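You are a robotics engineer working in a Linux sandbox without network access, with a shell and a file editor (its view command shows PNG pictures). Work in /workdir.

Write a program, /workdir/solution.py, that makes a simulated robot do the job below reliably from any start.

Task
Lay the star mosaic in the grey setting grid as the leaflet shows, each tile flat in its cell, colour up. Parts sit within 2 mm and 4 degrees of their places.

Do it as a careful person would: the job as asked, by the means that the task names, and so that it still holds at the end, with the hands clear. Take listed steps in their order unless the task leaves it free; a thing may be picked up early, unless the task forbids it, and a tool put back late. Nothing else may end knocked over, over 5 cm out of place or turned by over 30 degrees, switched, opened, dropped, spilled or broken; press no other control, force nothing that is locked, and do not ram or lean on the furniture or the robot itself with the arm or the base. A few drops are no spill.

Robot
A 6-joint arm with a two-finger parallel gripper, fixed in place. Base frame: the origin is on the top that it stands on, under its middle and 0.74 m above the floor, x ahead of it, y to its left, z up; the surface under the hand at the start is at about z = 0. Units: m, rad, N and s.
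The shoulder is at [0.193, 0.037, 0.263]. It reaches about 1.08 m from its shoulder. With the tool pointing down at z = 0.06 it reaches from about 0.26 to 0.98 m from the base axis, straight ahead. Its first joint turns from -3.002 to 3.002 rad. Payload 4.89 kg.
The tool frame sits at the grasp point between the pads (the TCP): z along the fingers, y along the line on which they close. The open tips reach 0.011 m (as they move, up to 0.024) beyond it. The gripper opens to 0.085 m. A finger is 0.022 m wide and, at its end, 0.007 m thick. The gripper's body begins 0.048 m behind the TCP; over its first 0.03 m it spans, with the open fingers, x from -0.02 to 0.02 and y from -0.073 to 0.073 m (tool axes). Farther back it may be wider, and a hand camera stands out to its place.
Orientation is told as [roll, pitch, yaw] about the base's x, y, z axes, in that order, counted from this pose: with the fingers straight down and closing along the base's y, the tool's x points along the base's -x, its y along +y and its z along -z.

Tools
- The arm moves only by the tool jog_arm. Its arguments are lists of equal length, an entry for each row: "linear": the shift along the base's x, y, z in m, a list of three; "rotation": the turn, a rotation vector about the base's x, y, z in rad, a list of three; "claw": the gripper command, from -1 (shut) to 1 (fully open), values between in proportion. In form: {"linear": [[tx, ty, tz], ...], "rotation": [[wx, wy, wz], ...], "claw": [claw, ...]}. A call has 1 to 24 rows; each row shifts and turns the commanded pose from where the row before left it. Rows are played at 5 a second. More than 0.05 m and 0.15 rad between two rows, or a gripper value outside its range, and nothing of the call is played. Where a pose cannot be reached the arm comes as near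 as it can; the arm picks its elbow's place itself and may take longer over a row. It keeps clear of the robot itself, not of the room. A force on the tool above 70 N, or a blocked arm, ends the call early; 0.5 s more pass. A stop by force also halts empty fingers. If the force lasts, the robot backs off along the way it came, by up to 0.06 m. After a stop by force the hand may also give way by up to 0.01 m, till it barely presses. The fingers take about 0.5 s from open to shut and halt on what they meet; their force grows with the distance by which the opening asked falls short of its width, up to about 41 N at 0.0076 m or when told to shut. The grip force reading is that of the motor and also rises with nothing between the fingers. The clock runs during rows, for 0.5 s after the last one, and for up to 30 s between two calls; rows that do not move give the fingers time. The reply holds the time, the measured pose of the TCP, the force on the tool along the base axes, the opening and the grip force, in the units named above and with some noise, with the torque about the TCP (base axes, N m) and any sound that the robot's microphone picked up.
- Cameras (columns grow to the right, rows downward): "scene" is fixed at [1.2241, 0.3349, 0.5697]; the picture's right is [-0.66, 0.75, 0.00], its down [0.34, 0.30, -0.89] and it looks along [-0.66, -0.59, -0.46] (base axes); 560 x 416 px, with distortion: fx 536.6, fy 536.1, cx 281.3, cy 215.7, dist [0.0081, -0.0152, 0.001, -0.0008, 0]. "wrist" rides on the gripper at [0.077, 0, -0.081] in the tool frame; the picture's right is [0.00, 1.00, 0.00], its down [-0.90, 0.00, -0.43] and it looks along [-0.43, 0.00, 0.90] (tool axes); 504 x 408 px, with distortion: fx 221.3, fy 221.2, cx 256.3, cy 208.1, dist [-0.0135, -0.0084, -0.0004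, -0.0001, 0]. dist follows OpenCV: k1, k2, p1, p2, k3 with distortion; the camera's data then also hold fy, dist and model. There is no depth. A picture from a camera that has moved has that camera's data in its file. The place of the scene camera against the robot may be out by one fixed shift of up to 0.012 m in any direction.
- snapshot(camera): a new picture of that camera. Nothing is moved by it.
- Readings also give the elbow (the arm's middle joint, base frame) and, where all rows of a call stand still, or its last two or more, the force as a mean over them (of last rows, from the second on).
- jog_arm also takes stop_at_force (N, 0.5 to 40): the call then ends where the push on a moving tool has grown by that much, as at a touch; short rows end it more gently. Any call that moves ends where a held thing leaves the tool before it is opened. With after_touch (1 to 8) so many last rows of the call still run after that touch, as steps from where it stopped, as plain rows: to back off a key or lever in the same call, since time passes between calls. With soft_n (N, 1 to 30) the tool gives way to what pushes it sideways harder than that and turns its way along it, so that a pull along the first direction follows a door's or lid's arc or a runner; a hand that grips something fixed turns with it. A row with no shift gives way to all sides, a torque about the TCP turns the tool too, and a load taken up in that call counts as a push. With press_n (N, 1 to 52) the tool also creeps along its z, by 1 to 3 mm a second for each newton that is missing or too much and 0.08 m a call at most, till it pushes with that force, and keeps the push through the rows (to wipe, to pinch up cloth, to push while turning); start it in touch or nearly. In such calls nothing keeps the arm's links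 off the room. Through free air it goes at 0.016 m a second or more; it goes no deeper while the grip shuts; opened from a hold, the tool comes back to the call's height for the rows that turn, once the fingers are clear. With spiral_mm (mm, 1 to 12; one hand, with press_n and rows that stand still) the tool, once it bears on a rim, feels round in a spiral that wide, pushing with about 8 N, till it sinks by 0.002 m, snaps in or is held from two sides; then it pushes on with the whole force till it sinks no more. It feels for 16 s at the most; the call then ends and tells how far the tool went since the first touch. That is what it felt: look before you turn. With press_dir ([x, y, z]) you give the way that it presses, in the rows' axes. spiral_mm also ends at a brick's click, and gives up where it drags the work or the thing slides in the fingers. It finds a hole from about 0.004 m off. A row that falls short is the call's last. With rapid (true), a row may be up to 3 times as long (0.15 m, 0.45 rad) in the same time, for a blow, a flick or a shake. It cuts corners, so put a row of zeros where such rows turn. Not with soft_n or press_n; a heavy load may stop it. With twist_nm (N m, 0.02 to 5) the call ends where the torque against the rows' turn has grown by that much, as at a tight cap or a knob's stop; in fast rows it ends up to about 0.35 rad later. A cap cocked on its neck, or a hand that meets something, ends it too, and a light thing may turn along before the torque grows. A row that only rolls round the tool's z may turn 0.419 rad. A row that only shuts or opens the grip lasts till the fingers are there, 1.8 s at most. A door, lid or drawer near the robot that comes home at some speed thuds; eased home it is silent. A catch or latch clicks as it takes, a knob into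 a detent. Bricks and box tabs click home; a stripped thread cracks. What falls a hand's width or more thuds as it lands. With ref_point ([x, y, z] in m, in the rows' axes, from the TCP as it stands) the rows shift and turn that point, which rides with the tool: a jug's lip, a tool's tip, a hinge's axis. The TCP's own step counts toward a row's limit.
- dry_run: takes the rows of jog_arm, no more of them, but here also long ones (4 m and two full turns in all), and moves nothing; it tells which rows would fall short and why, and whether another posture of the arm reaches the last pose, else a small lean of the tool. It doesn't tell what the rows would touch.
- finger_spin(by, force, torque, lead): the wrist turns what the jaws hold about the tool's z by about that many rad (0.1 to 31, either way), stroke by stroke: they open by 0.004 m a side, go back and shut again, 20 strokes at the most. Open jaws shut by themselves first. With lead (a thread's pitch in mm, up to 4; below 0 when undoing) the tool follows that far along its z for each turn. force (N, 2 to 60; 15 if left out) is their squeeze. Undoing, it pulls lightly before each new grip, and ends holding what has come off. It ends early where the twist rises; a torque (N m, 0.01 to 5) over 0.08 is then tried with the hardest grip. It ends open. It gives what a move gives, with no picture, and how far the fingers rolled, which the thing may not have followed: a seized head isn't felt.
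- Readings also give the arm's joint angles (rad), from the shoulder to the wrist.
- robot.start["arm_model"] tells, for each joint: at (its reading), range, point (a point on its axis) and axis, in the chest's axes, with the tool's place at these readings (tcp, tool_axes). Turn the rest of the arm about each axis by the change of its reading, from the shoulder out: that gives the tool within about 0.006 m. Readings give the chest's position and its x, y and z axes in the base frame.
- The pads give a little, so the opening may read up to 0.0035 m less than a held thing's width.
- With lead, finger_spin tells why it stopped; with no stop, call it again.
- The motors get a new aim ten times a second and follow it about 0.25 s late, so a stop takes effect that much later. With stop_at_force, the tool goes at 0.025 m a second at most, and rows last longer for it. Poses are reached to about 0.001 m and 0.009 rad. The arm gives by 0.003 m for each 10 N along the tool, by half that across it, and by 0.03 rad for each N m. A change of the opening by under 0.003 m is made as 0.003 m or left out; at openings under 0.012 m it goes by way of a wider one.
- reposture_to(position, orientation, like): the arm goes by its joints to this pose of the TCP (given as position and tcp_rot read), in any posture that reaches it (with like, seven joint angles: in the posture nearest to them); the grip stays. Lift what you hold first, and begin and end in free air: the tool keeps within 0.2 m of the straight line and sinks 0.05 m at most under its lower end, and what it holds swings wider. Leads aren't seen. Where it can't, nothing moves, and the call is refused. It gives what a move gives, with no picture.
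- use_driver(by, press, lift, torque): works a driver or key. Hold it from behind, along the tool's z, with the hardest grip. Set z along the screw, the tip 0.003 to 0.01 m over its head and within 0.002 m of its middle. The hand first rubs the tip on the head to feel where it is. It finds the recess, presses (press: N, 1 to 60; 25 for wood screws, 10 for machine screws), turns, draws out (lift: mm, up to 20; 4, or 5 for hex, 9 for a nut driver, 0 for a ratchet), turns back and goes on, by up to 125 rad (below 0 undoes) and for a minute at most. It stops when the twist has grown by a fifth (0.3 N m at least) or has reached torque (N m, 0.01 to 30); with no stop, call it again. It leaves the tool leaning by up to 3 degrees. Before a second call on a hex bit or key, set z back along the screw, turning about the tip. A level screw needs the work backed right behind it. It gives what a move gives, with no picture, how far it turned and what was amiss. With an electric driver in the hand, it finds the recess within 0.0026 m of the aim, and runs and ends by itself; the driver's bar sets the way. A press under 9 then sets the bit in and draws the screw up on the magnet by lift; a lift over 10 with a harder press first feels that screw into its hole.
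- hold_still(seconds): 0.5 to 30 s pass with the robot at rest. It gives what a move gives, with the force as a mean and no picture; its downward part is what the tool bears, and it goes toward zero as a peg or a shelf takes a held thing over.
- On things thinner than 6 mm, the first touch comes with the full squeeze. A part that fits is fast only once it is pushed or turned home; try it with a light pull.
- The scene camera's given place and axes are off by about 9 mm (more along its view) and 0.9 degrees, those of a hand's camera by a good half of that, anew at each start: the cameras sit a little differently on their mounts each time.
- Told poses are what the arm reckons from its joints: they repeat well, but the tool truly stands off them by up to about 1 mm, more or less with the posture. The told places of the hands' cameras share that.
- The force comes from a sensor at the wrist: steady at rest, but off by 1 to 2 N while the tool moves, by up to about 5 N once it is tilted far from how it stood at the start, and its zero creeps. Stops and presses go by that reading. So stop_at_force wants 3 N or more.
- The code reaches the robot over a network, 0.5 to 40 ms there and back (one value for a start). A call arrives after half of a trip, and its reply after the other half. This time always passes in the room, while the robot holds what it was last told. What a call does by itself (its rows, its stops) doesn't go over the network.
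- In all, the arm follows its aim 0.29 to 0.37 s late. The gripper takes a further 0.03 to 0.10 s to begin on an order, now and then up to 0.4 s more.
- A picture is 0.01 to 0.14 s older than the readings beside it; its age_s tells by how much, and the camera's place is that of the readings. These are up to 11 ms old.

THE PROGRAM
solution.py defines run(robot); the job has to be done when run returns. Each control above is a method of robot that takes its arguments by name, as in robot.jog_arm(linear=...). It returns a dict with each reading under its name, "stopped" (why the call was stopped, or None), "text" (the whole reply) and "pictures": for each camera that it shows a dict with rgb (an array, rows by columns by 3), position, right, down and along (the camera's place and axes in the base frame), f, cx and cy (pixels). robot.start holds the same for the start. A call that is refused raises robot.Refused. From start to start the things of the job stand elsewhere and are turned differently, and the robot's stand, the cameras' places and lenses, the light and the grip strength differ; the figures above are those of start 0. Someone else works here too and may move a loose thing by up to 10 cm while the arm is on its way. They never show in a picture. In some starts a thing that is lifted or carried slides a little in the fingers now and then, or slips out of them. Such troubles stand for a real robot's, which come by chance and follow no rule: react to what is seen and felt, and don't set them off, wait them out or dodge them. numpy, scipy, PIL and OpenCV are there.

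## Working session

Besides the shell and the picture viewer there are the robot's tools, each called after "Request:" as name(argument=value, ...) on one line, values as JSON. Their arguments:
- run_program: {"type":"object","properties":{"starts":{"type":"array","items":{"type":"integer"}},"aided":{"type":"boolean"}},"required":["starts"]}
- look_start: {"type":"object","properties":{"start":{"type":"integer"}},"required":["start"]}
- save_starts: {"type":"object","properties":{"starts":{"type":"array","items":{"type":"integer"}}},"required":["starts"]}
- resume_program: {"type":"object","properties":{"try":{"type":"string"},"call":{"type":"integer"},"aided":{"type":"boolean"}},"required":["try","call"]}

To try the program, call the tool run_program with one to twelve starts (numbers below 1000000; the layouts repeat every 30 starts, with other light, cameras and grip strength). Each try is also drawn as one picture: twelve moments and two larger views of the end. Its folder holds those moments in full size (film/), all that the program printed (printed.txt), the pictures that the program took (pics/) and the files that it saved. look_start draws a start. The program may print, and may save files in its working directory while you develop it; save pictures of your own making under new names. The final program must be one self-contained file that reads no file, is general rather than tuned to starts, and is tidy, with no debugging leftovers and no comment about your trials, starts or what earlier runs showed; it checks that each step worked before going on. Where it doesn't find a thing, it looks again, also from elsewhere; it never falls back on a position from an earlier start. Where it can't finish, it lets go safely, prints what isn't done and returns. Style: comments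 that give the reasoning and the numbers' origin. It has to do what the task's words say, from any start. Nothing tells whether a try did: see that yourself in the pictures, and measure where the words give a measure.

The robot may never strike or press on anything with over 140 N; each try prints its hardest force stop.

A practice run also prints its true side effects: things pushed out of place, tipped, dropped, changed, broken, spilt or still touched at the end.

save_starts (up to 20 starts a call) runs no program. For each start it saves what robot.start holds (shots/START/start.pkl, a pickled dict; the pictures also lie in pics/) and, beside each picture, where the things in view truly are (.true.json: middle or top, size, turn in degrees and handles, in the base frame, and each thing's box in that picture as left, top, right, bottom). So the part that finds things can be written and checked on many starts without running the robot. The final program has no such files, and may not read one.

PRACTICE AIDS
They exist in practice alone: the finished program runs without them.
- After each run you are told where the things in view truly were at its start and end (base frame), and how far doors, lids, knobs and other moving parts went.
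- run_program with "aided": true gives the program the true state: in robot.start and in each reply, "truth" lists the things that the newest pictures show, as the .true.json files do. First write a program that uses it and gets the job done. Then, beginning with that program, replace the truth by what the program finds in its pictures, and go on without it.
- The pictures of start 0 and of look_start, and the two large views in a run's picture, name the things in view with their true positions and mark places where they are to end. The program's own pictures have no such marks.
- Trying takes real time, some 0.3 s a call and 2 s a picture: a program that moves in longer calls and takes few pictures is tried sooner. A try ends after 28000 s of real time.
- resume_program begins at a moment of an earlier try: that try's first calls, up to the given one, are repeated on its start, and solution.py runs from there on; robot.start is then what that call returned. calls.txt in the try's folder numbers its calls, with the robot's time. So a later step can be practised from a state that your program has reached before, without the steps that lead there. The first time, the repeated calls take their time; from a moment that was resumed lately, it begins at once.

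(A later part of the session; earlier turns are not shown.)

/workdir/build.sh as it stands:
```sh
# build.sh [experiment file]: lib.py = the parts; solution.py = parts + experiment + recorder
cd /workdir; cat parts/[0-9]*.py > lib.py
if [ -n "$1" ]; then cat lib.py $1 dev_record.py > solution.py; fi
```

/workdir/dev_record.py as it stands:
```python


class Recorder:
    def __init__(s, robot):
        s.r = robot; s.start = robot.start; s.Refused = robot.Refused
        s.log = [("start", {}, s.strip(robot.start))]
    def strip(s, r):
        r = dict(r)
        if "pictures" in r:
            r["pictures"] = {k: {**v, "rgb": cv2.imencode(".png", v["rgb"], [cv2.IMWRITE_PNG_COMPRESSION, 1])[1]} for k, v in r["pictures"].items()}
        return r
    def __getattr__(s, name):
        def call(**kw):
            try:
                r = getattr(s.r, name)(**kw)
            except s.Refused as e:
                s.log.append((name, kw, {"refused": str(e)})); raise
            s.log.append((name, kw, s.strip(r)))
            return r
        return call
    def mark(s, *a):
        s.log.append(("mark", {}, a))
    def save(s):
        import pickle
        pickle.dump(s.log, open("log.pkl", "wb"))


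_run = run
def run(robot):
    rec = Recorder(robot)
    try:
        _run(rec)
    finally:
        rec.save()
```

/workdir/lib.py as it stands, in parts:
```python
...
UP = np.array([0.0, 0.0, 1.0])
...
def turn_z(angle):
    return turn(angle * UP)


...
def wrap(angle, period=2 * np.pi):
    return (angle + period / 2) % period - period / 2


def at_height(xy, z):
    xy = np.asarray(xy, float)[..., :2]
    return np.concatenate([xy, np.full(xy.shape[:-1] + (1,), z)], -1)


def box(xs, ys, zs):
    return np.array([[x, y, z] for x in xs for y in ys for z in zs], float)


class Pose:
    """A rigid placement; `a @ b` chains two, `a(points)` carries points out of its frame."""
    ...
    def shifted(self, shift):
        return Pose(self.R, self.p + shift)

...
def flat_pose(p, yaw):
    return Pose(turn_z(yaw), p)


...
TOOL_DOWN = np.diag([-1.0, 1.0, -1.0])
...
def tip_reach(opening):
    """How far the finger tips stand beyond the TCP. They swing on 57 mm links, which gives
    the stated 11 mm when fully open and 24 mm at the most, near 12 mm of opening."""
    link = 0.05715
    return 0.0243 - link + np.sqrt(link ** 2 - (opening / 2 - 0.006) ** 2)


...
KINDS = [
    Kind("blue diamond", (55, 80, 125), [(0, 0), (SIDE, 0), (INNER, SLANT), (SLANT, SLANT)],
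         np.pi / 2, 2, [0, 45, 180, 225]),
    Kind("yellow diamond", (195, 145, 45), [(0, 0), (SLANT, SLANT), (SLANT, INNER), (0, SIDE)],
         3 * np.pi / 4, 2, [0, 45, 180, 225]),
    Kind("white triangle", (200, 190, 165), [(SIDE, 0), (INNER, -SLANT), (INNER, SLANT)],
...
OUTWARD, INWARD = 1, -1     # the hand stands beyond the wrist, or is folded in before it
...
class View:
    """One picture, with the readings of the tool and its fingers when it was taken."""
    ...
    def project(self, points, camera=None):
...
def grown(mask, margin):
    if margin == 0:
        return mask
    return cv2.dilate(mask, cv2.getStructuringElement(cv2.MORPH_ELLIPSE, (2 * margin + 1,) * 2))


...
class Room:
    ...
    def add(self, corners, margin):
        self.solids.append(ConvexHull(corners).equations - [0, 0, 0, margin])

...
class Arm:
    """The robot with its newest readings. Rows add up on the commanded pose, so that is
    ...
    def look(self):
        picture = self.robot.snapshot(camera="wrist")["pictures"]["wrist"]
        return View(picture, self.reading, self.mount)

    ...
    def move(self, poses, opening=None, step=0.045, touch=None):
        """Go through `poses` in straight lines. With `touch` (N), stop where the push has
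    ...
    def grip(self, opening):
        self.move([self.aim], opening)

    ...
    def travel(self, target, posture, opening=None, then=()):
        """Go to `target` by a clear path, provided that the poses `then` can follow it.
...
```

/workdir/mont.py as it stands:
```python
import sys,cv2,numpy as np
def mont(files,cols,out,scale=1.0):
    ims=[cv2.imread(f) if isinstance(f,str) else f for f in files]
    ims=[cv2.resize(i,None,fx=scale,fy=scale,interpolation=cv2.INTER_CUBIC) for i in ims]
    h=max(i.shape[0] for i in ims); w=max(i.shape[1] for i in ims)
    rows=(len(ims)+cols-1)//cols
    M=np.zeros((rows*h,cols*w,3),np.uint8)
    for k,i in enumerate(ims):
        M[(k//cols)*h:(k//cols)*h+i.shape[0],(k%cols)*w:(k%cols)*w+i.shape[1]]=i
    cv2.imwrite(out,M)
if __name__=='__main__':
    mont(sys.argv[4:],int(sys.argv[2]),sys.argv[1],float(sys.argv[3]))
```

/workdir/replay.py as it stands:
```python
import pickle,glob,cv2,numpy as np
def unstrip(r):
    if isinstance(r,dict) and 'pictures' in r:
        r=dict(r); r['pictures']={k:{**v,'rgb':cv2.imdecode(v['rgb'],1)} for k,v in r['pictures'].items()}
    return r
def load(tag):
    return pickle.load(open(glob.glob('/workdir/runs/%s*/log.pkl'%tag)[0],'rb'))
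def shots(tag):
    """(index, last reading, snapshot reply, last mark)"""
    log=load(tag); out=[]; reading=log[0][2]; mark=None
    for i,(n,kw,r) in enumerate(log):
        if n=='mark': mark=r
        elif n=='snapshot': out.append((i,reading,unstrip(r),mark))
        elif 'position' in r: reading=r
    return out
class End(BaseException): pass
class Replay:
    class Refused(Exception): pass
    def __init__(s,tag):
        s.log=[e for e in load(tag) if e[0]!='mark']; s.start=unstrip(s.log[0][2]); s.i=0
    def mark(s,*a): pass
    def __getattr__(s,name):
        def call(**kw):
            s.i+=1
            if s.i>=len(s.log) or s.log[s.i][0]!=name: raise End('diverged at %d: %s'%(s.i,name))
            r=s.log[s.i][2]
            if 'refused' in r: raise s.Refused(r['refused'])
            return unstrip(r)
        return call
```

Request:
run_program(starts=[0], aided=true)

```text
start 0: the program ran to its end; ended at 197 s after 141 calls; force stops 1, the hardest at 70 N; side effects: none; picture: runs/010_start0/film.png
truly, at the start (base frame, m): mosaic setting grid middle [0.484, -0.338, 0.014], turned -179.0 degrees; diamond tile middle [0.686, -0.26, 0.017], turned 58.0 degrees; diamond tile middle [0.758, -0.48, 0.017], turned 177.0 degrees; diamond tile middle [0.822, -0.375, 0.017], turned -179.0 degrees; diamond tile middle [0.903, -0.395, 0.017], turned -90.0 degrees; diamond tile middle [0.694, -0.48, 0.017], turned -178.0 degrees; diamond tile middle [0.758, -0.375, 0.017], turned 177.0 degrees; diamond tile middle [0.839, -0.463, 0.017], turned 86.0 degrees; diamond tile middle [0.94, -0.332, 0.014], turned 91.0 degrees; triangle tile middle [0.788, -0.206, 0.008], turned 92.0 degrees; triangle tile middle [0.763, -0.274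, 0.017], turned 177.0 degrees; triangle tile middle [0.694, -0.337, 0.017], turned 80.0 degrees; triangle tile middle [0.878, -0.208, 0.011], turned -3.0 degrees; square tile middle [0.103, -0.283, 0.017], turned 50.0 degrees; square tile middle [0.177, -0.275, 0.017], turned 177.0 degrees; square tile middle [0.243, -0.275, 0.017], turned -179.0 degrees
truly, at the end (base frame, m): mosaic setting grid middle [0.484, -0.338, 0.014], turned -179.0 degrees; diamond tile middle [0.522, -0.321, 0.032], turned -66.0 degrees; diamond tile middle [0.467, -0.299, 0.032], turned 24.0 degrees; diamond tile middle [0.822, -0.375, 0.017], turned -179.0 degrees; diamond tile middle [0.903, -0.395, 0.017], turned -89.0 degrees; diamond tile middle [0.694, -0.48, 0.017], turned -179.0 degrees; diamond tile middle [0.758, -0.375, 0.017], turned 177.0 degrees; diamond tile middle [0.839, -0.463, 0.017], turned 86.0 degrees; diamond tile middle [0.94, -0.332, 0.014], turned 91.0 degrees; triangle tile middle [0.788, -0.206, 0.008], turned 92.0 degrees; triangle tile middle [0.763, -0.274, 0.017], turned 177.0 degrees; triangle tile middle [0.694, -0.337, 0.017], turned 80.0 degrees; triangle tile middle [0.878, -0.208, 0.011], turned -3.0 degrees; square tile middle [0.103, -0.283, 0.017], turned 50.0 degrees; square tile middle [0.175, -0.285, 0.017], turned 177.0 degrees; square tile middle [0.243, -0.275, 0.017], turned -179.0 degrees
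  0.0041] [ 0.48361464 -0.33847114  0.023915  ] [0.00259172 0.00352702 0.02754237] 0.9873573309920983
blue diamond [0.686, -0.26, 0.017] 58.0 [0.032, 0.072, 0.016]
 touch True 0.0252 [-1.2  0.6  2.6] stopped in row 4: the force on the tool changed by as much as was asked; the commanded pose now lies on the row's line, as far along as the tool got
 down False 0.0031 [-0.6  0.   0.8]
 grip 0.0296 40.5 [-1.2  0.5  0.7] [ 0.         -0.0004      0.00037587]
 lifted 0.0296 41.6 [ 0.4  0.9 -0.6]
 carried 0.0296
 set True -0.0027 [-0.4  0.9  0.6] [-0.1 -0.4]
 open 0.0343
blue diamond [0.758, -0.48, 0.017] 177.0 [0.032, 0.072, 0.016]
 touch True 0.0251 [-0.8  0.8  1.7] stopped in row 5: the force on the tool changed by as much as was asked; the commanded pose now lies on the row's line, as far along as the tool got
 down False 0.0025 [-0.2  0.6  0.4]
 grip 0.0296 40.4 [-0.4  0.4  0.9] [-2.00000000e-04  1.00000000e-03  7.53499264e-05]
 lifted 0.0296 40.5 [ 0.   0.4 -0.8]
 carried 0.0296
 set True -0.0020 [-0.5 -0.1  1. ] [0.1 0.2]
 open 0.0351
yellow diamond [0.694, -0.48, 0.017] -178.0 [0.032, 0.072, 0.016]
 touch True 0.0248 [-0.3  0.1  1.5] stopped in row 5: the force on the tool changed by as much as was asked; the commanded pose now lies on the row's line, as far along as the tool got
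 down False 0.0034 [-0.3 -0.2  0.5]
 grip 0.0296 41.0 [-0.1  0.6  0.8] [-1.00000000e-04  4.00000000e-04  7.58748634e-05]
 lifted 0.0 31.9 [-0.2  0.2  0. ]
 carried 0.0
 set False 0.0014 [-0.1  0.1  0.5] [ 0.5 -0.4]
 open 0.0347
yellow diamond [0.758, -0.375, 0.017] 177.0 [0.032, 0.072, 0.016]
 touch True 0.0251 [-0.4  0.3  1.4] stopped in row 6: the force on the tool changed by as much as was asked; the commanded pose now lies on the row's line, as far along as the tool got
 down False 0.0030 [-0.2  0.7  1. ]
 grip 0.0296 41.0 [-0.5  0.5  1.2] [-1.00000000e-04 -3.00000000e-04 -4.24125137e-04]
 lifted 0.0 33.2 [-0.5  0.9  0.2]
 carried 0.0
 set False 0.0010 [-0.4  0.2  0.5] [-0.2  0.1]
 open 0.0347
red square [0.103, -0.283, 0.017] 50.0 [0.043, 0.043, 0.016]
no
red square [0.177, -0.275, 0.017] 177.0 [0.043, 0.043, 0.016]
 touch True 0.0251 [0.2 0.1 0.9] stopped in row 6: the force on the tool changed by as much as was asked; the commanded pose now lies on the row's line, as far along as the tool got
 down False 0.0025 [0.  0.4 0.4]
 grip 0.0 30.7 [-0.3 -3.5  0.5] [0. 0. 0.]
 lifted 0.0 33.2 [-1.1  0.3 -0.4]
 carried 0.0
 set False 0.0019 [-0.5  0.   0.2] [ 0.2 -0.9]
 open 0.0488
```

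```bash
cd /workdir && head -8 runs/010_start0/printed.txt | cut -c1-200; python3 - <<'E'
from replay import *
log=load('010')
for i,(n,kw,r) in enumerate(log):
    if n=='jog_arm' and r['stopped'] and 'as was asked' not in r['stopped']: print(i,r['text'][:600])
    if n=='jog_arm' and ('sound' in r['text'] or 'sounds' in r): print(i,r['text'][-300:])
print([(i,r[0]) for i,(n,kw,r) in enumerate(log) if n=='mark'])
S=[s for s in shots('010') if s[3][0] in('pre','lifted','hover','low','after')]
from mont import mont
mont([s[2]['pictures']['wrist']['rgb'][...,::-1] for s in S[:5]+S[10:11]],3,'v/a.png',1.0)
E
```

```text
True
True
True
[ 0.48127922 -0.33905164  0.0245    ] [0. 0. 0.]
True True True True True True True True [-0.0066  0.0007 -0.0107  0.0028 -0.0035  0.0041] [ 0.48361464 -0.33847114  0.023915  ] [0.00259172 0.00352702 0.02754237] 0.9873573309920983
blue diamond [0.686, -0.26, 0.017] 58.0 [0.032, 0.072, 0.016]
 touch True 0.0252 [-1.2  0.6  2.6] stopped in row 4: the force on the tool changed by as much as was asked; the commanded pose now lies on the row's line, as far along as the tool got
 down False 0.0031 [-0.6  0.   0.8]
111 t: 126.2
position: [0.6943, -0.4802, 0.1047]
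tcp_rot: [0.0, 0.0, -1.929]
wrist_force: [-0.2, 0.2, 0.0]
wrist_torque: [-0.04, -0.02, 0.0]
gripper_width: 0.0
grip_force: 31.9
joint angles: [-0.817, 0.908, 0.0, 1.133, 2.04, 1.571, 1.112]
elbow: [0.2941, -0.24, 0.5251]
joints allow a turn about the tool's z of: [1.92, -4.014]
chest position: [-0.0, 0.0002, 0.2631]
chest axes: [[1.0, 0.0, 0.0], [0.0, 1.0, 0.0], [0.0, 0.0, 1.0]]
stopped in row 3: the held thing left the tool; the commanded pose is now the measured one
137 t: 153.6
position: [0.7578, -0.3752, 0.1066]
tcp_rot: [-0.002, -0.002, -2.016]
wrist_force: [-0.5, 0.9, 0.2]
wrist_torque: [-0.12, -0.04, 0.01]
gripper_width: 0.0
grip_force: 33.2
joint angles: [-0.663, 0.899, 0.0, 1.147, 2.044, 1.573, 1.353]
elbow: [0.326, -0.1989, 0.5281]
joints allow a turn about the tool's z of: [1.571, -4.363]
chest position: [-0.0, 0.0002, 0.2631]
chest axes: [[1.0, 0.0, 0.0], [0.0, 1.0, 0.0], [0.0, 0.0, 1.0]]
stopped in row 3: the held thing left the tool; the commanded pose is now the measured one
161 t: 178.1
position: [0.1778, -0.2747, 0.0488]
tcp_rot: [-0.004, 0.0, 3.089]
wrist_force: [-0.3, -3.5, 0.5]
mean force: [-0.6, 1.45, 10.61]
wrist_torque: [0.35, -0.05, 0.01]
gripper_width: 0.0
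grip_force: 30.7
joint angles: [-1.63, 0.23, 0.0, 2.73, 2.957, 1.571, 1.562]
elbow: [0.0608, -0.0971, 0.6771]
joints allow a turn about the tool's z of: [1.396, -4.538]
chest position: [-0.0, 0.0001, 0.2631]
chest axes: [[1.0, 0.0, 0.0001], [0.0, 1.0, 0.0004], [-0.0001, -0.0004, 1.0]]
stops so far: 1, the hardest at 70 N
stopped in row 2: the force on the tool passed its limit at 70 N (the readings are fro
[(4, 'survey'), (8, 'survey'), (12, 'survey'), (17, 'cal'), (21, 'cal'), (25, 'cal'), (29, 'cal'), (33, 'cal'), (37, 'cal'), (41, 'cal'), (47, 'cal'), (49, 'calibrated'), (54, 'pre'), (62, 'lifted'), (66, 'hover'), (69, 'low'), (74, 'after'), (78, 'pre'), (86, 'lifted'), (91, 'hover'), (94, 'low'), (99, 'after'), (104, 'pre'), (112, 'lifted'), (117, 'hover'), (120, 'low'), (125, 'after'), (130, 'pre'), (138, 'lifted'), (142, 'hover'), (145, 'low'), (150, 'after'), (155, 'pre'), (163, 'lifted'), (169, 'hover'), (172, 'low'), (177, 'after')]
```

View /workdir/v/a.png

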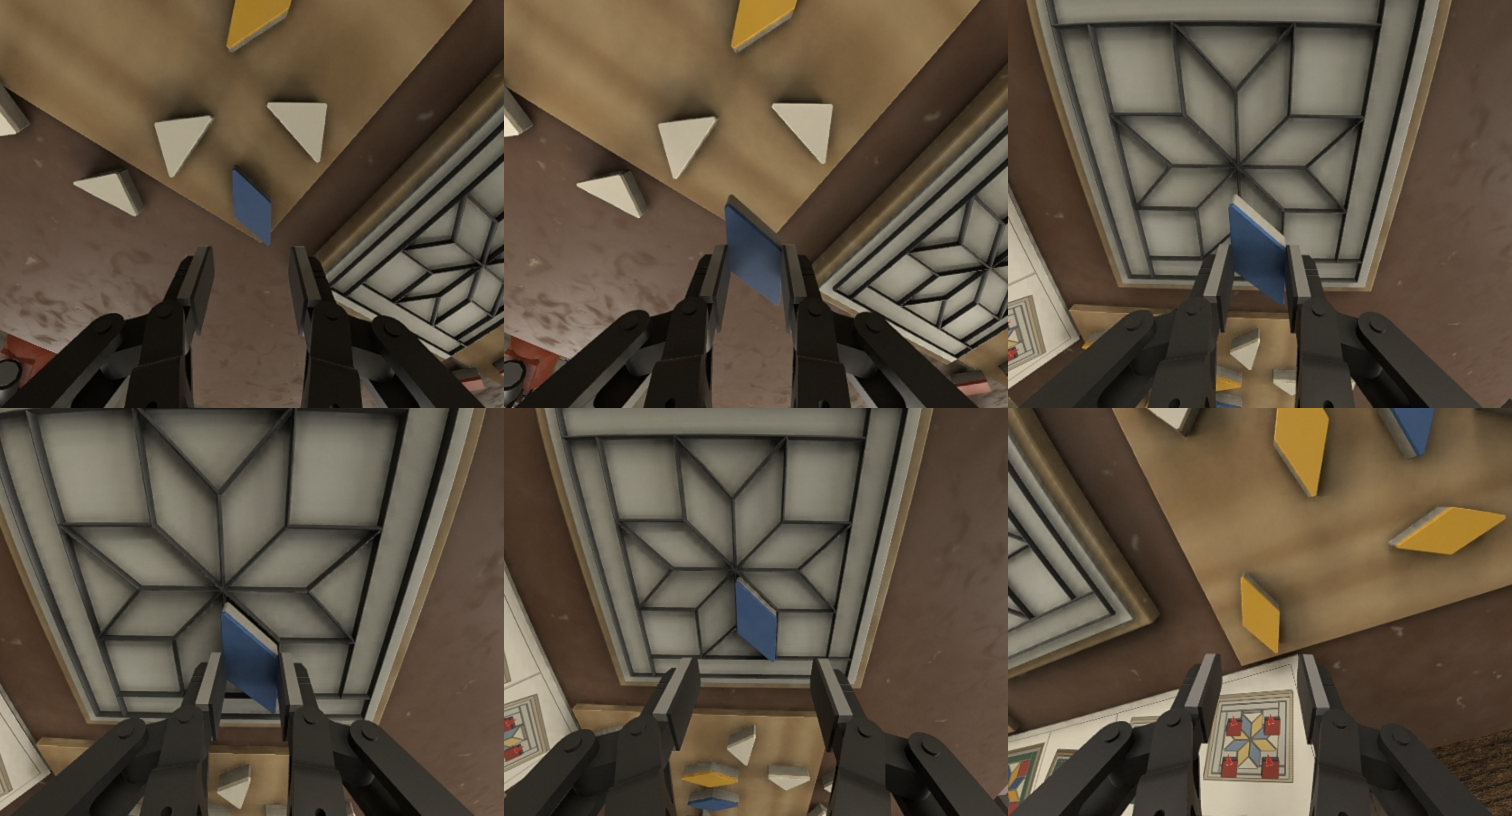

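```bash
cd /workdir && cat > exp2.py <<'E'


def run(robot):
    arm = Arm(robot)
    arm.move([Pose(arm.pose.R, at_height(arm.pose.p, 0.38))])
    arm.room.add(np.vstack([box((.26, .72), (-.53, -.8), (0,)), box((.26, .72), (-.68,), (.26,))]), 0.02)
    for k, c, yaw in ((1, [0.758, -0.375], 177 + 67.5), (3, [0.243, -0.275], -179), (2, [0.694, -0.337], 80 + 90)):
        kind = KINDS[k]; w = kind.width; print(kind.name)
        tile = flat_pose(at_height(c, .025), np.radians(yaw))
        def tool(flip, rise, w): return Pose(tile.R @ turn_z(flip) @ TOOL_DOWN, tile.p + UP * (tip_reach(w) + rise))
        for flip in (0, np.pi):
            if arm.travel(tool(flip, .07, w), OUTWARD, w + .012, [tool(flip, 0, w)]): break
        else: print("no"); continue
        robot.mark("pre"); arm.look()
        arm.move([tool(flip, .004, .012)], .012)
        s = arm.move([tool(flip, -.004, .012)], step=.002, touch=4)
        top = arm.pose.p[2] - tip_reach(arm.opening); print(" top %.4f" % top, arm.force)
        tile = Pose(tile.R, at_height(tile.p, top))
        arm.move([tool(flip, .003, .012)], w + .008)
        for depth in (.008, .006, .005, .004, .0035, .003, .0025, .002):
          for squeeze in (.0015, .008):
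            arm.move([tool(flip, -depth, w)], touch=6); d = top - arm.pose.p[2] + tip_reach(w)
            arm.grip(w - squeeze); g = (arm.opening, arm.reading["grip_force"], arm.force[2])
            out = []
            for poses in ([tool(flip, -depth + .003, w)], [tool(flip, -depth + .05, w)]):
                s = arm.move(poses); out.append((s, arm.opening))
                if s: break
            if depth in (.008, .004) and squeeze > .005: robot.mark("lifted", k, depth); arm.look()
            d2 = 0
            if not s:
                arm.move([tool(flip, -depth + .004, w)]); arm.move([tool(flip, -depth - .003, w)], step=.002, touch=3.5)
                d2 = top - arm.pose.p[2] + tip_reach(w)
            print(" d %.1f sq %.1f" % (d * 1000, squeeze * 1000), g, out, "back %.1f" % (d2 * 1000))
            arm.move([arm.aim.shifted(.0005 * UP)], w + .008)
            arm.move([tool(flip, .003, w)])
        arm.move([tool(flip, .07, w)])
E
sh build.sh exp2.py
```

```text
(no output)
```

Request:
run_program(starts=[30])

```text
start 30: the program ran to its end; ended at 520 s after 412 calls; force stops 0; side effects: none; picture: runs/011_start30/film.png
truly, at the start (base frame, m): mosaic setting grid middle [0.484, -0.338, 0.014], turned -179.0 degrees; diamond tile middle [0.686, -0.26, 0.017], turned 58.0 degrees; diamond tile middle [0.758, -0.48, 0.017], turned 177.0 degrees; diamond tile middle [0.822, -0.375, 0.017], turned -179.0 degrees; diamond tile middle [0.903, -0.395, 0.017], turned -90.0 degrees; diamond tile middle [0.694, -0.48, 0.017], turned -178.0 degrees; diamond tile middle [0.758, -0.375, 0.017], turned 177.0 degrees; diamond tile middle [0.839, -0.463, 0.017], turned 86.0 degrees; diamond tile middle [0.94, -0.332, 0.014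], turned 91.0 degrees; triangle tile middle [0.788, -0.206, 0.008], turned 92.0 degrees; triangle tile middle [0.763, -0.274, 0.017], turned 177.0 degrees; triangle tile middle [0.694, -0.337, 0.017], turned 80.0 degrees; triangle tile middle [0.878, -0.208, 0.011], turned -3.0 degrees; square tile middle [0.103, -0.283, 0.017], turned 50.0 degrees; square tile middle [0.177, -0.275, 0.017], turned 177.0 degrees; square tile middle [0.243, -0.275, 0.017], turned -179.0 degrees
truly, at the end (base frame, m): mosaic setting grid middle [0.484, -0.338, 0.014], turned -179.0 degrees; diamond tile middle [0.686, -0.26, 0.017], turned 58.0 degrees; diamond tile middle [0.758, -0.48, 0.017], turned 177.0 degrees; diamond tile middle [0.822, -0.375, 0.017], turned -179.0 degrees; diamond tile middle [0.903, -0.395, 0.017], turned -89.0 degrees; diamond tile middle [0.694, -0.48, 0.017], turned -178.0 degrees; diamond tile middle [0.757, -0.375, 0.017], turned 176.0 degrees; diamond tile middle [0.839, -0.463, 0.017], turned 86.0 degrees; diamond tile middle [0.941, -0.332, 0.014], turned 91.0 degrees; triangle tile middle [0.788, -0.206, 0.008], turned 92.0 degrees; triangle tile middle [0.763, -0.274, 0.017], turned 177.0 degrees; triangle tile middle [0.696, -0.341, 0.017], turned 81.0 degrees; triangle tile middle [0.878, -0.208, 0.011], turned -3.0 degrees; square tile middle [0.103, -0.283, 0.017], turned 50.0 degrees; square tile middle [0.177, -0.275, 0.017], turned 177.0 degrees; square tile middle [0.243, -0.275, 0.017], turned -179.0 degrees
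(False, 0.0428)] back 5.3
 d 5.0 sq 8.0 (0.0428, 22.6, np.float64(-0.5)) [(False, 0.0428), (False, 0.0428)] back 5.4
 d 3.4 sq 1.5 (0.0428, 18.1, np.float64(0.0)) [(False, 0.0428), (False, 0.0428)] back 3.5
 d 4.0 sq 8.0 (0.0428, 22.8, np.float64(0.1)) [(False, 0.0428), (False, 0.0428)] back 4.4
 d 3.2 sq 1.5 (0.0428, 18.3, np.float64(0.6)) [(False, 0.0428), (False, 0.0428)] back 3.0
 d 3.5 sq 8.0 (0.0428, 23.5, np.float64(-0.3)) [(False, 0.0428), (False, 0.0428)] back 3.9
 d 2.7 sq 1.5 (0.0428, 18.0, np.float64(4.3)) [(False, 0.0428), (False, 0.0428)] back 2.9
 d 3.0 sq 8.0 (0.0428, 23.3, np.float64(-0.6)) [(False, 0.0428), (False, 0.0428)] back 3.3
 d 2.6 sq 1.5 (0.0428, 18.4, np.float64(-0.6)) [(False, 0.0428), (False, 0.0428)] back 3.1
 d 2.0 sq 8.0 (0.0352, 1.8, np.float64(10.6)) [(False, 0.0347), (False, 0.0347)] back -0.9
 d 2.2 sq 1.5 (0.0416, 0.4, np.float64(4.2)) [(False, 0.0416), (False, 0.0416)] back 0.6
 d 1.9 sq 8.0 (0.0352, 0.7, np.float64(6.5)) [(False, 0.0347), (False, 0.0347)] back -0.8
white triangle
 top 0.0246 [0.2 0.3 0.4]
 d 8.0 sq 1.5 (0.0281, 0.5, np.float64(-0.2)) [(False, 0.0281), (False, 0.0281)] back 11.1
 d 8.0 sq 8.0 (0.0281, 23.8, np.float64(0.6)) [(False, 0.0281), (False, 0.0281)] back 7.8
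 d 5.9 sq 1.5 (0.0281, 1.6, np.float64(-0.6)) [(False, 0.0281), (False, 0.0281)] back 6.8
 d 5.5 sq 8.0 (0.0281, 23.1, np.float64(0.4)) [(False, 0.0281), (False, 0.0281)] back 5.5
 d 5.1 sq 1.5 (0.0281, 1.9, np.float64(-0.3)) [(False, 0.0281), (False, 0.0281)] back 7.4
 d 4.9 sq 8.0 (0.0281, 22.9, np.float64(-0.3)) [(False, 0.0281), (False, 0.0281)] back 5.2
 d 4.0 sq 1.5 (0.0281, 1.9, np.float64(0.1)) [(False, 0.0281), (False, 0.0281)] back 5.6
 d 3.7 sq 8.0 (0.0281, 23.3, np.float64(0.2)) [(False, 0.0281), (False, 0.0281)] back 3.6
 d 3.7 sq 1.5 (0.0281, 2.7, np.float64(0.0)) [(False, 0.0281), (False, 0.0281)] back 5.4
 d 3.5 sq 8.0 (0.0281, 23.4, np.float64(-0.8)) [(False, 0.0281), (False, 0.0281)] back 3.4
 d 2.7 sq 1.5 (0.0281, 2.2, np.float64(-0.2)) [(False, 0.0281), (False, 0.0281)] back 5.2
 d 2.5 sq 8.0 (0.0281, 22.9, np.float64(0.1)) [(False, 0.0281), (False, 0.0281)] back 2.7
 d 2.0 sq 1.5 (0.0281, 1.7, np.float64(0.4)) [(False, 0.0281), (False, 0.0281)] back 4.1
 d 2.0 sq 8.0 (0.0207, 0.0, np.float64(4.9)) [(False, 0.0205), (False, 0.0207)] back -0.4
 d 2.0 sq 1.5 (0.0281, 0.2, np.float64(0.7)) [(False, 0.0276), (False, 0.0276)] back 2.5
 d 1.8 sq 8.0 (0.0207, 0.1, np.float64(4.7)) [(False, 0.0207), (False, 0.0207)] back -0.5
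```

```bash
cd /workdir && sed 's/np.float64//g' runs/011_start30/printed.txt | head -36
```

```text
yellow diamond
 top 0.0246 [-0.6  0.   0.9]
 d 8.0 sq 1.5 (0.0297, 17.9, (-0.2)) [(False, 0.0297), (False, 0.0297)] back 7.8
 d 8.5 sq 8.0 (0.0297, 23.6, (0.0)) [(False, 0.0297), (False, 0.0297)] back 8.1
 d 5.9 sq 1.5 (0.0297, 18.0, (0.3)) [(False, 0.0297), (False, 0.0297)] back 6.1
 d 5.8 sq 8.0 (0.0297, 23.5, (0.3)) [(False, 0.0297), (False, 0.0297)] back 5.8
 d 5.0 sq 1.5 (0.0297, 18.0, (0.6)) [(False, 0.0297), (False, 0.0297)] back 4.9
 d 4.8 sq 8.0 (0.0297, 23.4, (0.0)) [(False, 0.0297), (False, 0.0297)] back 4.9
 d 4.0 sq 1.5 (0.0297, 17.6, (0.9)) [(False, 0.0297), (False, 0.0297)] back 4.2
 d 3.9 sq 8.0 (0.0297, 23.6, (-0.1)) [(False, 0.0297), (False, 0.0297)] back 3.9
 d 3.8 sq 1.5 (0.0297, 18.3, (0.4)) [(False, 0.0297), (False, 0.0297)] back 3.8
 d 3.5 sq 8.0 (0.0297, 23.7, (0.3)) [(False, 0.0297), (False, 0.0297)] back 3.6
 d 2.8 sq 1.5 (0.0297, 17.7, (-0.3)) [(False, 0.0297), (False, 0.0297)] back 2.8
 d 3.2 sq 8.0 (0.0297, 23.8, (0.3)) [(False, 0.0297), (False, 0.0297)] back 3.3
 d 2.4 sq 1.5 (0.0297, 23.4, (0.0)) [(False, 0.0297), (False, 0.0297)] back 2.3
 d 2.4 sq 8.0 (0.0216, 0.1, (5.2)) [(False, 0.0212), (False, 0.0212)] back -0.6
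 d 2.2 sq 1.5 (0.0283, 0.5, (3.1)) [(False, 0.0283), (False, 0.0283)] back 0.5
 d 1.9 sq 8.0 (0.0216, 0.1, (6.2)) [(False, 0.0216), (False, 0.0216)] back -0.5
red square
 top 0.0248 [ 0.6 -0.6  0.9]
 d 7.3 sq 1.5 (0.0428, 18.1, (2.5)) [(False, 0.0428), (False, 0.0428)] back 6.7
 d 7.5 sq 8.0 (0.0428, 23.5, (3.2)) [(False, 0.0428), (False, 0.0428)] back 6.7
 d 6.2 sq 1.5 (0.0428, 18.1, (0.2)) [(False, 0.0428), (False, 0.0428)] back 6.2
 d 6.0 sq 8.0 (0.0432, 23.8, (0.4)) [(False, 0.0428), (False, 0.0428)] back 5.9
 d 5.2 sq 1.5 (0.0428, 18.1, (-0.4)) [(False, 0.0428), (False, 0.0428)] back 5.3
 d 5.0 sq 8.0 (0.0428, 22.6, (-0.5)) [(False, 0.0428), (False, 0.0428)] back 5.4
 d 3.4 sq 1.5 (0.0428, 18.1, (0.0)) [(False, 0.0428), (False, 0.0428)] back 3.5
 d 4.0 sq 8.0 (0.0428, 22.8, (0.1)) [(False, 0.0428), (False, 0.0428)] back 4.4
 d 3.2 sq 1.5 (0.0428, 18.3, (0.6)) [(False, 0.0428), (False, 0.0428)] back 3.0
 d 3.5 sq 8.0 (0.0428, 23.5, (-0.3)) [(False, 0.0428), (False, 0.0428)] back 3.9
 d 2.7 sq 1.5 (0.0428, 18.0, (4.3)) [(False, 0.0428), (False, 0.0428)] back 2.9
 d 3.0 sq 8.0 (0.0428, 23.3, (-0.6)) [(False, 0.0428), (False, 0.0428)] back 3.3
 d 2.6 sq 1.5 (0.0428, 18.4, (-0.6)) [(False, 0.0428), (False, 0.0428)] back 3.1
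 d 2.0 sq 8.0 (0.0352, 1.8, (10.6)) [(False, 0.0347), (False, 0.0347)] back -0.9
 d 2.2 sq 1.5 (0.0416, 0.4, (4.2)) [(False, 0.0416), (False, 0.0416)] back 0.6
 d 1.9 sq 8.0 (0.0352, 0.7, (6.5)) [(False, 0.0347), (False, 0.0347)] back -0.8
```

```bash
cd /workdir && sed -i 's/for depth in (.008, .006, .005, .004, .0035, .003, .0025, .002):/for depth in (.006, .0045, .0035, .003):/; s/for squeeze in (.0015, .008):/for squeeze in (.0025, .008, .1):/' exp2.py && sed -i 's/g = (arm.opening, arm.reading\["grip_force"\], arm.force\[2\])/g = (arm.opening, arm.reading["grip_force"], float(arm.force[2]))/; s/out.append((s, arm.opening))/out.append((int(s), arm.opening))/' exp2.py && sh build.sh exp2.py
```

```text
(no output)
```

Request:
run_program(starts=[0])

```text
start 0: the program ran to its end; ended at 409 s after 311 calls; force stops 0; side effects: none; picture: runs/012_start0/film.png
truly, at the start (base frame, m): mosaic setting grid middle [0.484, -0.338, 0.014], turned -179.0 degrees; diamond tile middle [0.686, -0.26, 0.017], turned 58.0 degrees; diamond tile middle [0.758, -0.48, 0.017], turned 177.0 degrees; diamond tile middle [0.822, -0.375, 0.017], turned -179.0 degrees; diamond tile middle [0.903, -0.395, 0.017], turned -90.0 degrees; diamond tile middle [0.694, -0.48, 0.017], turned -178.0 degrees; diamond tile middle [0.758, -0.375, 0.017], turned 177.0 degrees; diamond tile middle [0.839, -0.463, 0.017], turned 86.0 degrees; diamond tile middle [0.94, -0.332, 0.014], turned 91.0 degrees; triangle tile middle [0.788, -0.206, 0.008], turned 92.0 degrees; triangle tile middle [0.763, -0.274, 0.017], turned 177.0 degrees; triangle tile middle [0.694, -0.337, 0.017], turned 80.0 degrees; triangle tile middle [0.878, -0.208, 0.011], turned -3.0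 degrees; square tile middle [0.103, -0.283, 0.017], turned 50.0 degrees; square tile middle [0.177, -0.275, 0.017], turned 177.0 degrees; square tile middle [0.243, -0.275, 0.017], turned -179.0 degrees
truly, at the end (base frame, m): mosaic setting grid middle [0.484, -0.338, 0.014], turned -179.0 degrees; diamond tile middle [0.686, -0.26, 0.017], turned 58.0 degrees; diamond tile middle [0.758, -0.48, 0.017], turned 177.0 degrees; diamond tile middle [0.822, -0.375, 0.017], turned -179.0 degrees; diamond tile middle [0.903, -0.395, 0.017], turned -89.0 degrees; diamond tile middle [0.694, -0.48, 0.017], turned -178.0 degrees; diamond tile middle [0.758, -0.376, 0.017], turned 176.0 degrees; diamond tile middle [0.839, -0.463, 0.017], turned 86.0 degrees; diamond tile middle [0.941, -0.332, 0.014], turned 91.0 degrees; triangle tile middle [0.788, -0.206, 0.008], turned 92.0 degrees; triangle tile middle [0.763, -0.274, 0.017], turned 177.0 degrees; triangle tile middle [0.696, -0.337, 0.017], turned 80.0 degrees; triangle tile middle [0.878, -0.208, 0.011], turned -3.0 degrees; square tile middle [0.103, -0.283, 0.017], turned 50.0 degrees; square tile middle [0.177, -0.275, 0.017], turned 177.0 degrees; square tile middle [0.244, -0.275, 0.017], turned -179.0 degrees
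)] back 5.5
 d 6.2 sq 100.0 (0.0296, 40.7, 1.2) [(0, 0.0296), (0, 0.0296)] back 6.1
 d 4.7 sq 2.5 (0.0296, 18.5, 0.9) [(0, 0.0296), (0, 0.0296)] back 4.9
 d 4.6 sq 8.0 (0.0296, 39.7, 1.3) [(0, 0.0296), (0, 0.0296)] back 4.2
 d 4.6 sq 100.0 (0.0296, 40.6, 0.5) [(0, 0.0296), (0, 0.0296)] back 4.6
 d 3.6 sq 2.5 (0.0296, 18.4, -0.1) [(0, 0.0296), (0, 0.0296)] back 3.7
 d 3.6 sq 8.0 (0.0296, 39.5, 0.7) [(0, 0.0296), (0, 0.0296)] back 3.3
 d 3.5 sq 100.0 (0.0296, 40.7, 0.7) [(0, 0.0296), (0, 0.0296)] back 3.4
 d 3.1 sq 2.5 (0.0296, 18.5, 0.3) [(0, 0.0296), (0, 0.0296)] back 2.9
 d 2.8 sq 8.0 (0.0296, 39.7, 0.7) [(0, 0.0296), (0, 0.0296)] back 2.9
 d 3.6 sq 100.0 (0.0296, 41.1, 0.3) [(0, 0.0296), (0, 0.0296)] back 3.1
red square
 top 0.0251 [0.5 0.3 0.3]
 d 6.2 sq 2.5 (0.0429, 18.7, 1.9) [(0, 0.0429), (0, 0.0429)] back 6.2
 d 6.1 sq 8.0 (0.0429, 40.2, 0.2) [(0, 0.0429), (0, 0.0429)] back 6.2
 d 5.6 sq 100.0 (0.0429, 40.8, 0.4) [(0, 0.0429), (0, 0.0429)] back 5.7
 d 4.5 sq 2.5 (0.0429, 18.9, 0.3) [(0, 0.0429), (0, 0.0429)] back 4.9
 d 4.6 sq 8.0 (0.0429, 40.0, 0.4) [(0, 0.0429), (0, 0.0429)] back 4.3
 d 4.7 sq 100.0 (0.0429, 40.3, 0.0) [(0, 0.0429), (0, 0.0429)] back 4.9
 d 2.7 sq 2.5 (0.0429, 18.3, 4.2) [(0, 0.0429), (0, 0.0429)] back 2.8
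 d 3.5 sq 8.0 (0.0429, 40.1, 0.2) [(0, 0.0429), (0, 0.0429)] back 3.7
 d 3.2 sq 100.0 (0.0429, 40.9, 0.3) [(0, 0.0429), (0, 0.0429)] back 3.2
 d 3.2 sq 2.5 (0.0429, 18.8, 0.2) [(0, 0.0429), (0, 0.0429)] back 3.7
 d 2.5 sq 8.0 (0.0355, 1.4, 11.9) [(0, 0.0355), (0, 0.0351)] back -0.8
 d 3.1 sq 100.0 (0.0429, 41.0, -0.1) [(0, 0.0429), (0, 0.0429)] back 3.0
white triangle
 top 0.0252 [-0.4  0.6  1. ]
 d 6.4 sq 2.5 (0.0281, 17.8, 0.4) [(0, 0.0281), (0, 0.0281)] back 5.1
 d 5.7 sq 8.0 (0.0281, 31.5, 2.5) [(0, 0.0281), (0, 0.0281)] back 5.8
 d 5.5 sq 100.0 (0.0281, 40.7, 0.3) [(0, 0.0281), (0, 0.0281)] back 5.9
 d 4.1 sq 2.5 (0.0281, 18.1, 0.3) [(0, 0.0281), (0, 0.0281)] back 4.2
 d 4.5 sq 8.0 (0.0281, 32.4, 0.1) [(0, 0.0281), (0, 0.0281)] back 4.8
 d 4.0 sq 100.0 (0.0281, 40.8, 0.2) [(0, 0.0281), (0, 0.0281)] back 4.0
 d 3.4 sq 2.5 (0.0281, 18.1, 0.0) [(0, 0.0281), (0, 0.0281)] back 3.0
 d 3.8 sq 8.0 (0.0281, 31.1, 0.0) [(0, 0.0281), (0, 0.0281)] back 3.7
 d 3.6 sq 100.0 (0.0281, 40.6, 0.4) [(0, 0.0281), (0, 0.0281)] back 3.3
 d 3.2 sq 2.5 (0.0281, 18.7, 0.1) [(0, 0.0281), (0, 0.0281)] back 3.4
 d 3.0 sq 8.0 (0.0281, 31.9, 0.2) [(0, 0.0281), (0, 0.0281)] back 2.9
 d 2.7 sq 100.0 (0.0281, 40.6, 0.7) [(0, 0.0281), (0, 0.0281)] back 2.9
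```

```bash
cd /workdir && head -22 runs/012_start0/printed.txt
```

```text
yellow diamond
 top 0.0251 [-0.7  0.7  1.3]
 d 5.8 sq 2.5 (0.0296, 18.8, 2.7) [(0, 0.0296), (0, 0.0296)] back 5.8
 d 5.8 sq 8.0 (0.0296, 39.8, 3.2) [(0, 0.0296), (0, 0.0296)] back 5.5
 d 6.2 sq 100.0 (0.0296, 40.7, 1.2) [(0, 0.0296), (0, 0.0296)] back 6.1
 d 4.7 sq 2.5 (0.0296, 18.5, 0.9) [(0, 0.0296), (0, 0.0296)] back 4.9
 d 4.6 sq 8.0 (0.0296, 39.7, 1.3) [(0, 0.0296), (0, 0.0296)] back 4.2
 d 4.6 sq 100.0 (0.0296, 40.6, 0.5) [(0, 0.0296), (0, 0.0296)] back 4.6
 d 3.6 sq 2.5 (0.0296, 18.4, -0.1) [(0, 0.0296), (0, 0.0296)] back 3.7
 d 3.6 sq 8.0 (0.0296, 39.5, 0.7) [(0, 0.0296), (0, 0.0296)] back 3.3
 d 3.5 sq 100.0 (0.0296, 40.7, 0.7) [(0, 0.0296), (0, 0.0296)] back 3.4
 d 3.1 sq 2.5 (0.0296, 18.5, 0.3) [(0, 0.0296), (0, 0.0296)] back 2.9
 d 2.8 sq 8.0 (0.0296, 39.7, 0.7) [(0, 0.0296), (0, 0.0296)] back 2.9
 d 3.6 sq 100.0 (0.0296, 41.1, 0.3) [(0, 0.0296), (0, 0.0296)] back 3.1
red square
 top 0.0251 [0.5 0.3 0.3]
 d 6.2 sq 2.5 (0.0429, 18.7, 1.9) [(0, 0.0429), (0, 0.0429)] back 6.2
 d 6.1 sq 8.0 (0.0429, 40.2, 0.2) [(0, 0.0429), (0, 0.0429)] back 6.2
 d 5.6 sq 100.0 (0.0429, 40.8, 0.4) [(0, 0.0429), (0, 0.0429)] back 5.7
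 d 4.5 sq 2.5 (0.0429, 18.9, 0.3) [(0, 0.0429), (0, 0.0429)] back 4.9
 d 4.6 sq 8.0 (0.0429, 40.0, 0.4) [(0, 0.0429), (0, 0.0429)] back 4.3
 d 4.7 sq 100.0 (0.0429, 40.3, 0.0) [(0, 0.0429), (0, 0.0429)] back 4.9
```

```bash
cd /workdir
python3 - <<'E'
from replay import *
from mont import mont
ims=[]
for tag in('011',):
  for s in shots(tag):
    im=s[2]['pictures']['wrist']['rgb'][...,::-1]
    if s[3][0]=='pre': ims.append(im[135:265,190:320])
    elif s[3][2]<.005: ims.append(im[185:315,190:320])
mont(ims,3,'v/a.png',3.6)
E
```

```text
(no output)
```

View /workdir/v/a.png

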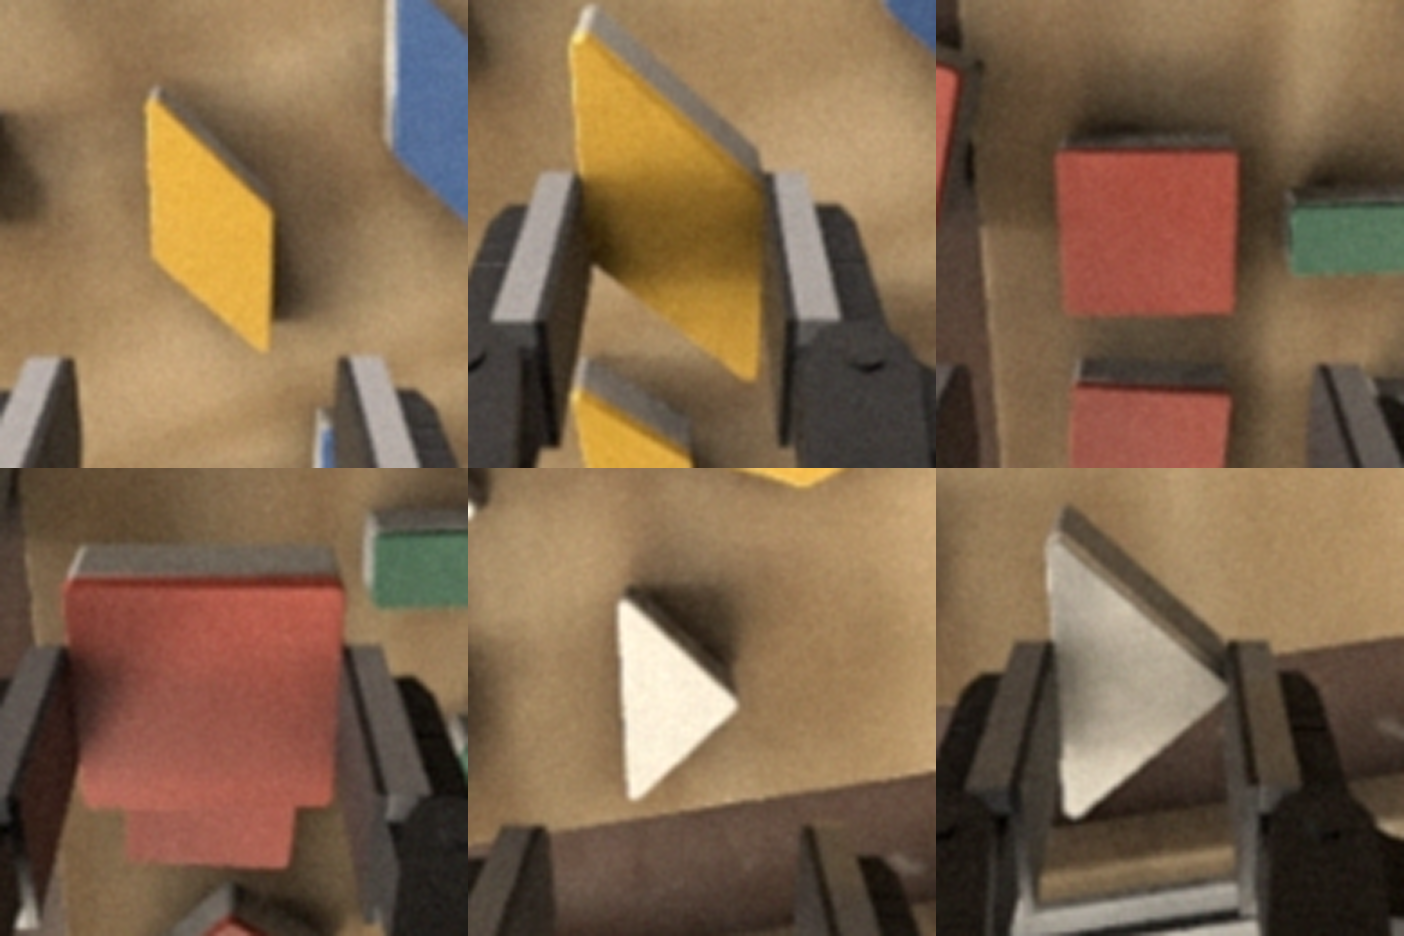

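```bash
cd /workdir && cat > truth.py <<'E'
import json,glob,pickle,numpy as np
from lib import *
def things(s):
    d={}
    for f in glob.glob('/workdir/shots/%d/pics/*true.json'%s):
        for t in json.load(open(f))['things']: d[(t['name'],tuple(t['centre']))]=t
    return list(d.values())
def tile_of(t):
    """(kind index (0 for any diamond), pose) for flat tiles"""
    n=t['name'][:3]; y=np.radians(t['yaw']); c=np.array(t['centre'])+[0,0,.008]
    if n=='dia': return 0,flat_pose(c,y+3*np.pi/8)
    if n=='tri': return 2,flat_pose(c,y+np.pi/2)
    if n=='squ': return 3,flat_pose(c,y)
    if n=='bor': return 4,flat_pose(c,y+(np.pi/2 if t['size'][0]<t['size'][1] else 0))
    return None,None
E
python3 - <<'E'
from truth import *
import collections
def pdist(a,b):
    def d(p,q):
        e=np.roll(q,-1,0)-q; t=np.clip(((p[:,None]-q)*e).sum(2)/(e*e).sum(1),0,1); return np.linalg.norm(p[:,None]-q-t[...,None]*e,axis=2).min()
    if cv2.intersectConvexConvex(np.float32(a*1000),np.float32(b*1000))[0]>0: return 0
    return min(d(a,b),d(b,a))
tot=collections.Counter(); gaps=[]
for s in range(30):
    T=[(t,)+tile_of(t) for t in things(s)]; T=[x for x in T if x[1] is not None]
    out=[]
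    for t,k,P in T:
        K=KINDS[k]; r=np.hypot(P.p[0]-.06,P.p[1]); tot[t['name']]+=1
        others=[Q(KINDS[j].corners)[:,:2] for u,j,Q in T if u is not t]
        best=0
        for g in K.grips:
            G=P@flat_pose([0,0,0],np.radians(g)); 
            c=min(pdist(G(at_height(np.array([(-.011,sg*K.width/2),(.011,sg*K.width/2),(.011,sg*(K.width/2+.007)),(-.011,sg*(K.width/2+.007))]),0))[:,:2],o) for sg in(1,-1) for o in others)
            best=max(best,c)
        gaps.append(best)
        f=[]
        if best<.006: f.append('gap%.0f'%(best*1000))
        if r>.94 or r<.25: f.append('r%.2f/%.0f'%(r,np.degrees(wrap(np.arctan2(P.R[1,0],P.R[0,0])-np.arctan2(P.p[1],P.p[0]-.06),np.pi))))
        if t['tilt']>2: f.append('t%d'%t['tilt'])
        if f: out.append(t['name'][:3]+':'+','.join(f))
    print(s,len(T),' '.join(out))
print(tot,np.percentile(gaps,[1,2,5,10,50]))
E
```

```text
0 15 dia:r0.94/-1,t11 tri:t18
1 15 dia:r0.94/25,t16 dia:t11 tri:t16 squ:r0.21/53 squ:r0.22/-70,t21
2 15 dia:t12 tri:r0.16/73 tri:r0.21/55 tri:t20
3 15 dia:t11 tri:t26
4 15 dia:t32 tri:r0.96/-60,t27 squ:t11 squ:t12
5 15 dia:r0.96/65,t19 tri:t15 squ:t13
6 15 dia:r1.00/86,t14 dia:r0.95/51 tri:t33 squ:t16
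7 15 dia:r0.96/-83 tri:t19 squ:t11
8 15 dia:r0.99/-33,t27 tri:t22 squ:t13 squ:t13
9 15 tri:r0.20/-35,t14 tri:t22 squ:t10
10 15 dia:r0.96/-83 dia:t24 squ:t13
11 15 dia:r0.99/68,t25 tri:t15 squ:t16 squ:t11
12 15 dia:t12 squ:t20
13 15 dia:r1.00/3 dia:r0.97/39,t13 squ:t13
14 15 dia:t15 dia:r0.95/-8,t12 dia:t13 dia:r0.99/-44,t26
15 15 dia:r0.96/-83
16 15 dia:t10 dia:t19 tri:t15 squ:t12
17 15 dia:t11 tri:r0.20/58 tri:r0.17/-79,t90 tri:t30
18 15 dia:r0.96/88 squ:t17
19 15 tri:t18 squ:t20
20 15 dia:t12 squ:t13
21 15 dia:r0.96/-83 tri:r1.02/-50,t37 tri:r0.98/-70
22 15 dia:r0.21/-40 dia:t11 tri:r0.23/74 tri:r0.24/28 tri:r0.17/-48 tri:t14
23 15 dia:r0.97/84 squ:t12
24 15 dia:t21 squ:t17 squ:r0.21/5
25 15 dia:r1.00/49,t19 dia:r0.96/-82 dia:t23 squ:t13
26 15 tri:r0.25/22 squ:t14
27 15 dia:t20 squ:r0.25/65
28 15 dia:t10 dia:t28 squ:t11 squ:r0.22/-13,t12 squ:r0.25/-58
29 15 
Counter({'diamond tile': 239, 'triangle tile': 118, 'square tile': 91, 'border tile': 2}) [0.01340424 0.01482815 0.02108411 0.02351667 0.0330205 ]
```

```bash
cd /workdir && python3 - <<'E'
from truth import *
import collections
C=collections.defaultdict(list)
for s in range(30):
    st=pickle.load(open('shots/%d/start.pkl'%s,'rb')); im=st['pictures']['wrist']['rgb'].astype(float)
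    V=View(st['pictures']['wrist'],st,np.zeros(6)); hand=grown(V.hand,10)
    for t in json.load(open('shots/%d/pics/000_wrist.true.json'%s))['things']:
        k,P=tile_of(t); l,tp,r,b=t['box']
        if k is None:
            if hand[tp:b,l:r].mean()<.1 and tp>0 and b<407 and l>0 and r<503:
                px=im[tp:b,l:r][(b-tp)//4:-(b-tp)//4,(r-l)//4:-(r-l)//4].reshape(-1,3); C['floor'].append(np.median(px[px.sum(1)>np.median(px.sum(1))],0))
            continue
        if t['tilt']>2 or hand[tp:b,l:r].any() or min(l,tp)<1 or r>502 or b>406: continue
        c=np.array([(l+r)/2,(tp+b)/2])+V.project(P.p)-V.project(P.p-[0,0,.008]); u,v=np.rint(c).astype(int)
        col=im[v-1:v+2,u-1:u+2].reshape(-1,3).mean(0)
        if k==0 and col[0]>col[2]: k=1
        C[KINDS[k].name].append(col)
        if P.p[2]>.02:
            ring=np.r_[im[tp-3,l:r],im[min(b+3,407),l:r],im[tp:b,l-3],im[tp:b,min(r+3,503)]]; C['board'].append(np.median(ring,0))
        else:
            ring=np.r_[im[tp-3,l:r],im[min(b+3,407),l:r],im[tp:b,l-3],im[tp:b,min(r+3,503)]]; C['table'].append(np.median(ring,0))
for k,v in C.items():
    v=np.array(v); S=v.sum(1); f=lambda x:np.round(np.percentile(x,[0,5,50,95,100]),2)
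    print('%-15s'%k,len(v),'mean',np.round(f(S/3)),'R-G',f((v[:,0]-v[:,1])/S),'G-B',f((v[:,1]-v[:,2])/S))
E
```

```text
Traceback (most recent call last):
  File "<stdin>", line 8, in <module>
KeyError: 'box'
```

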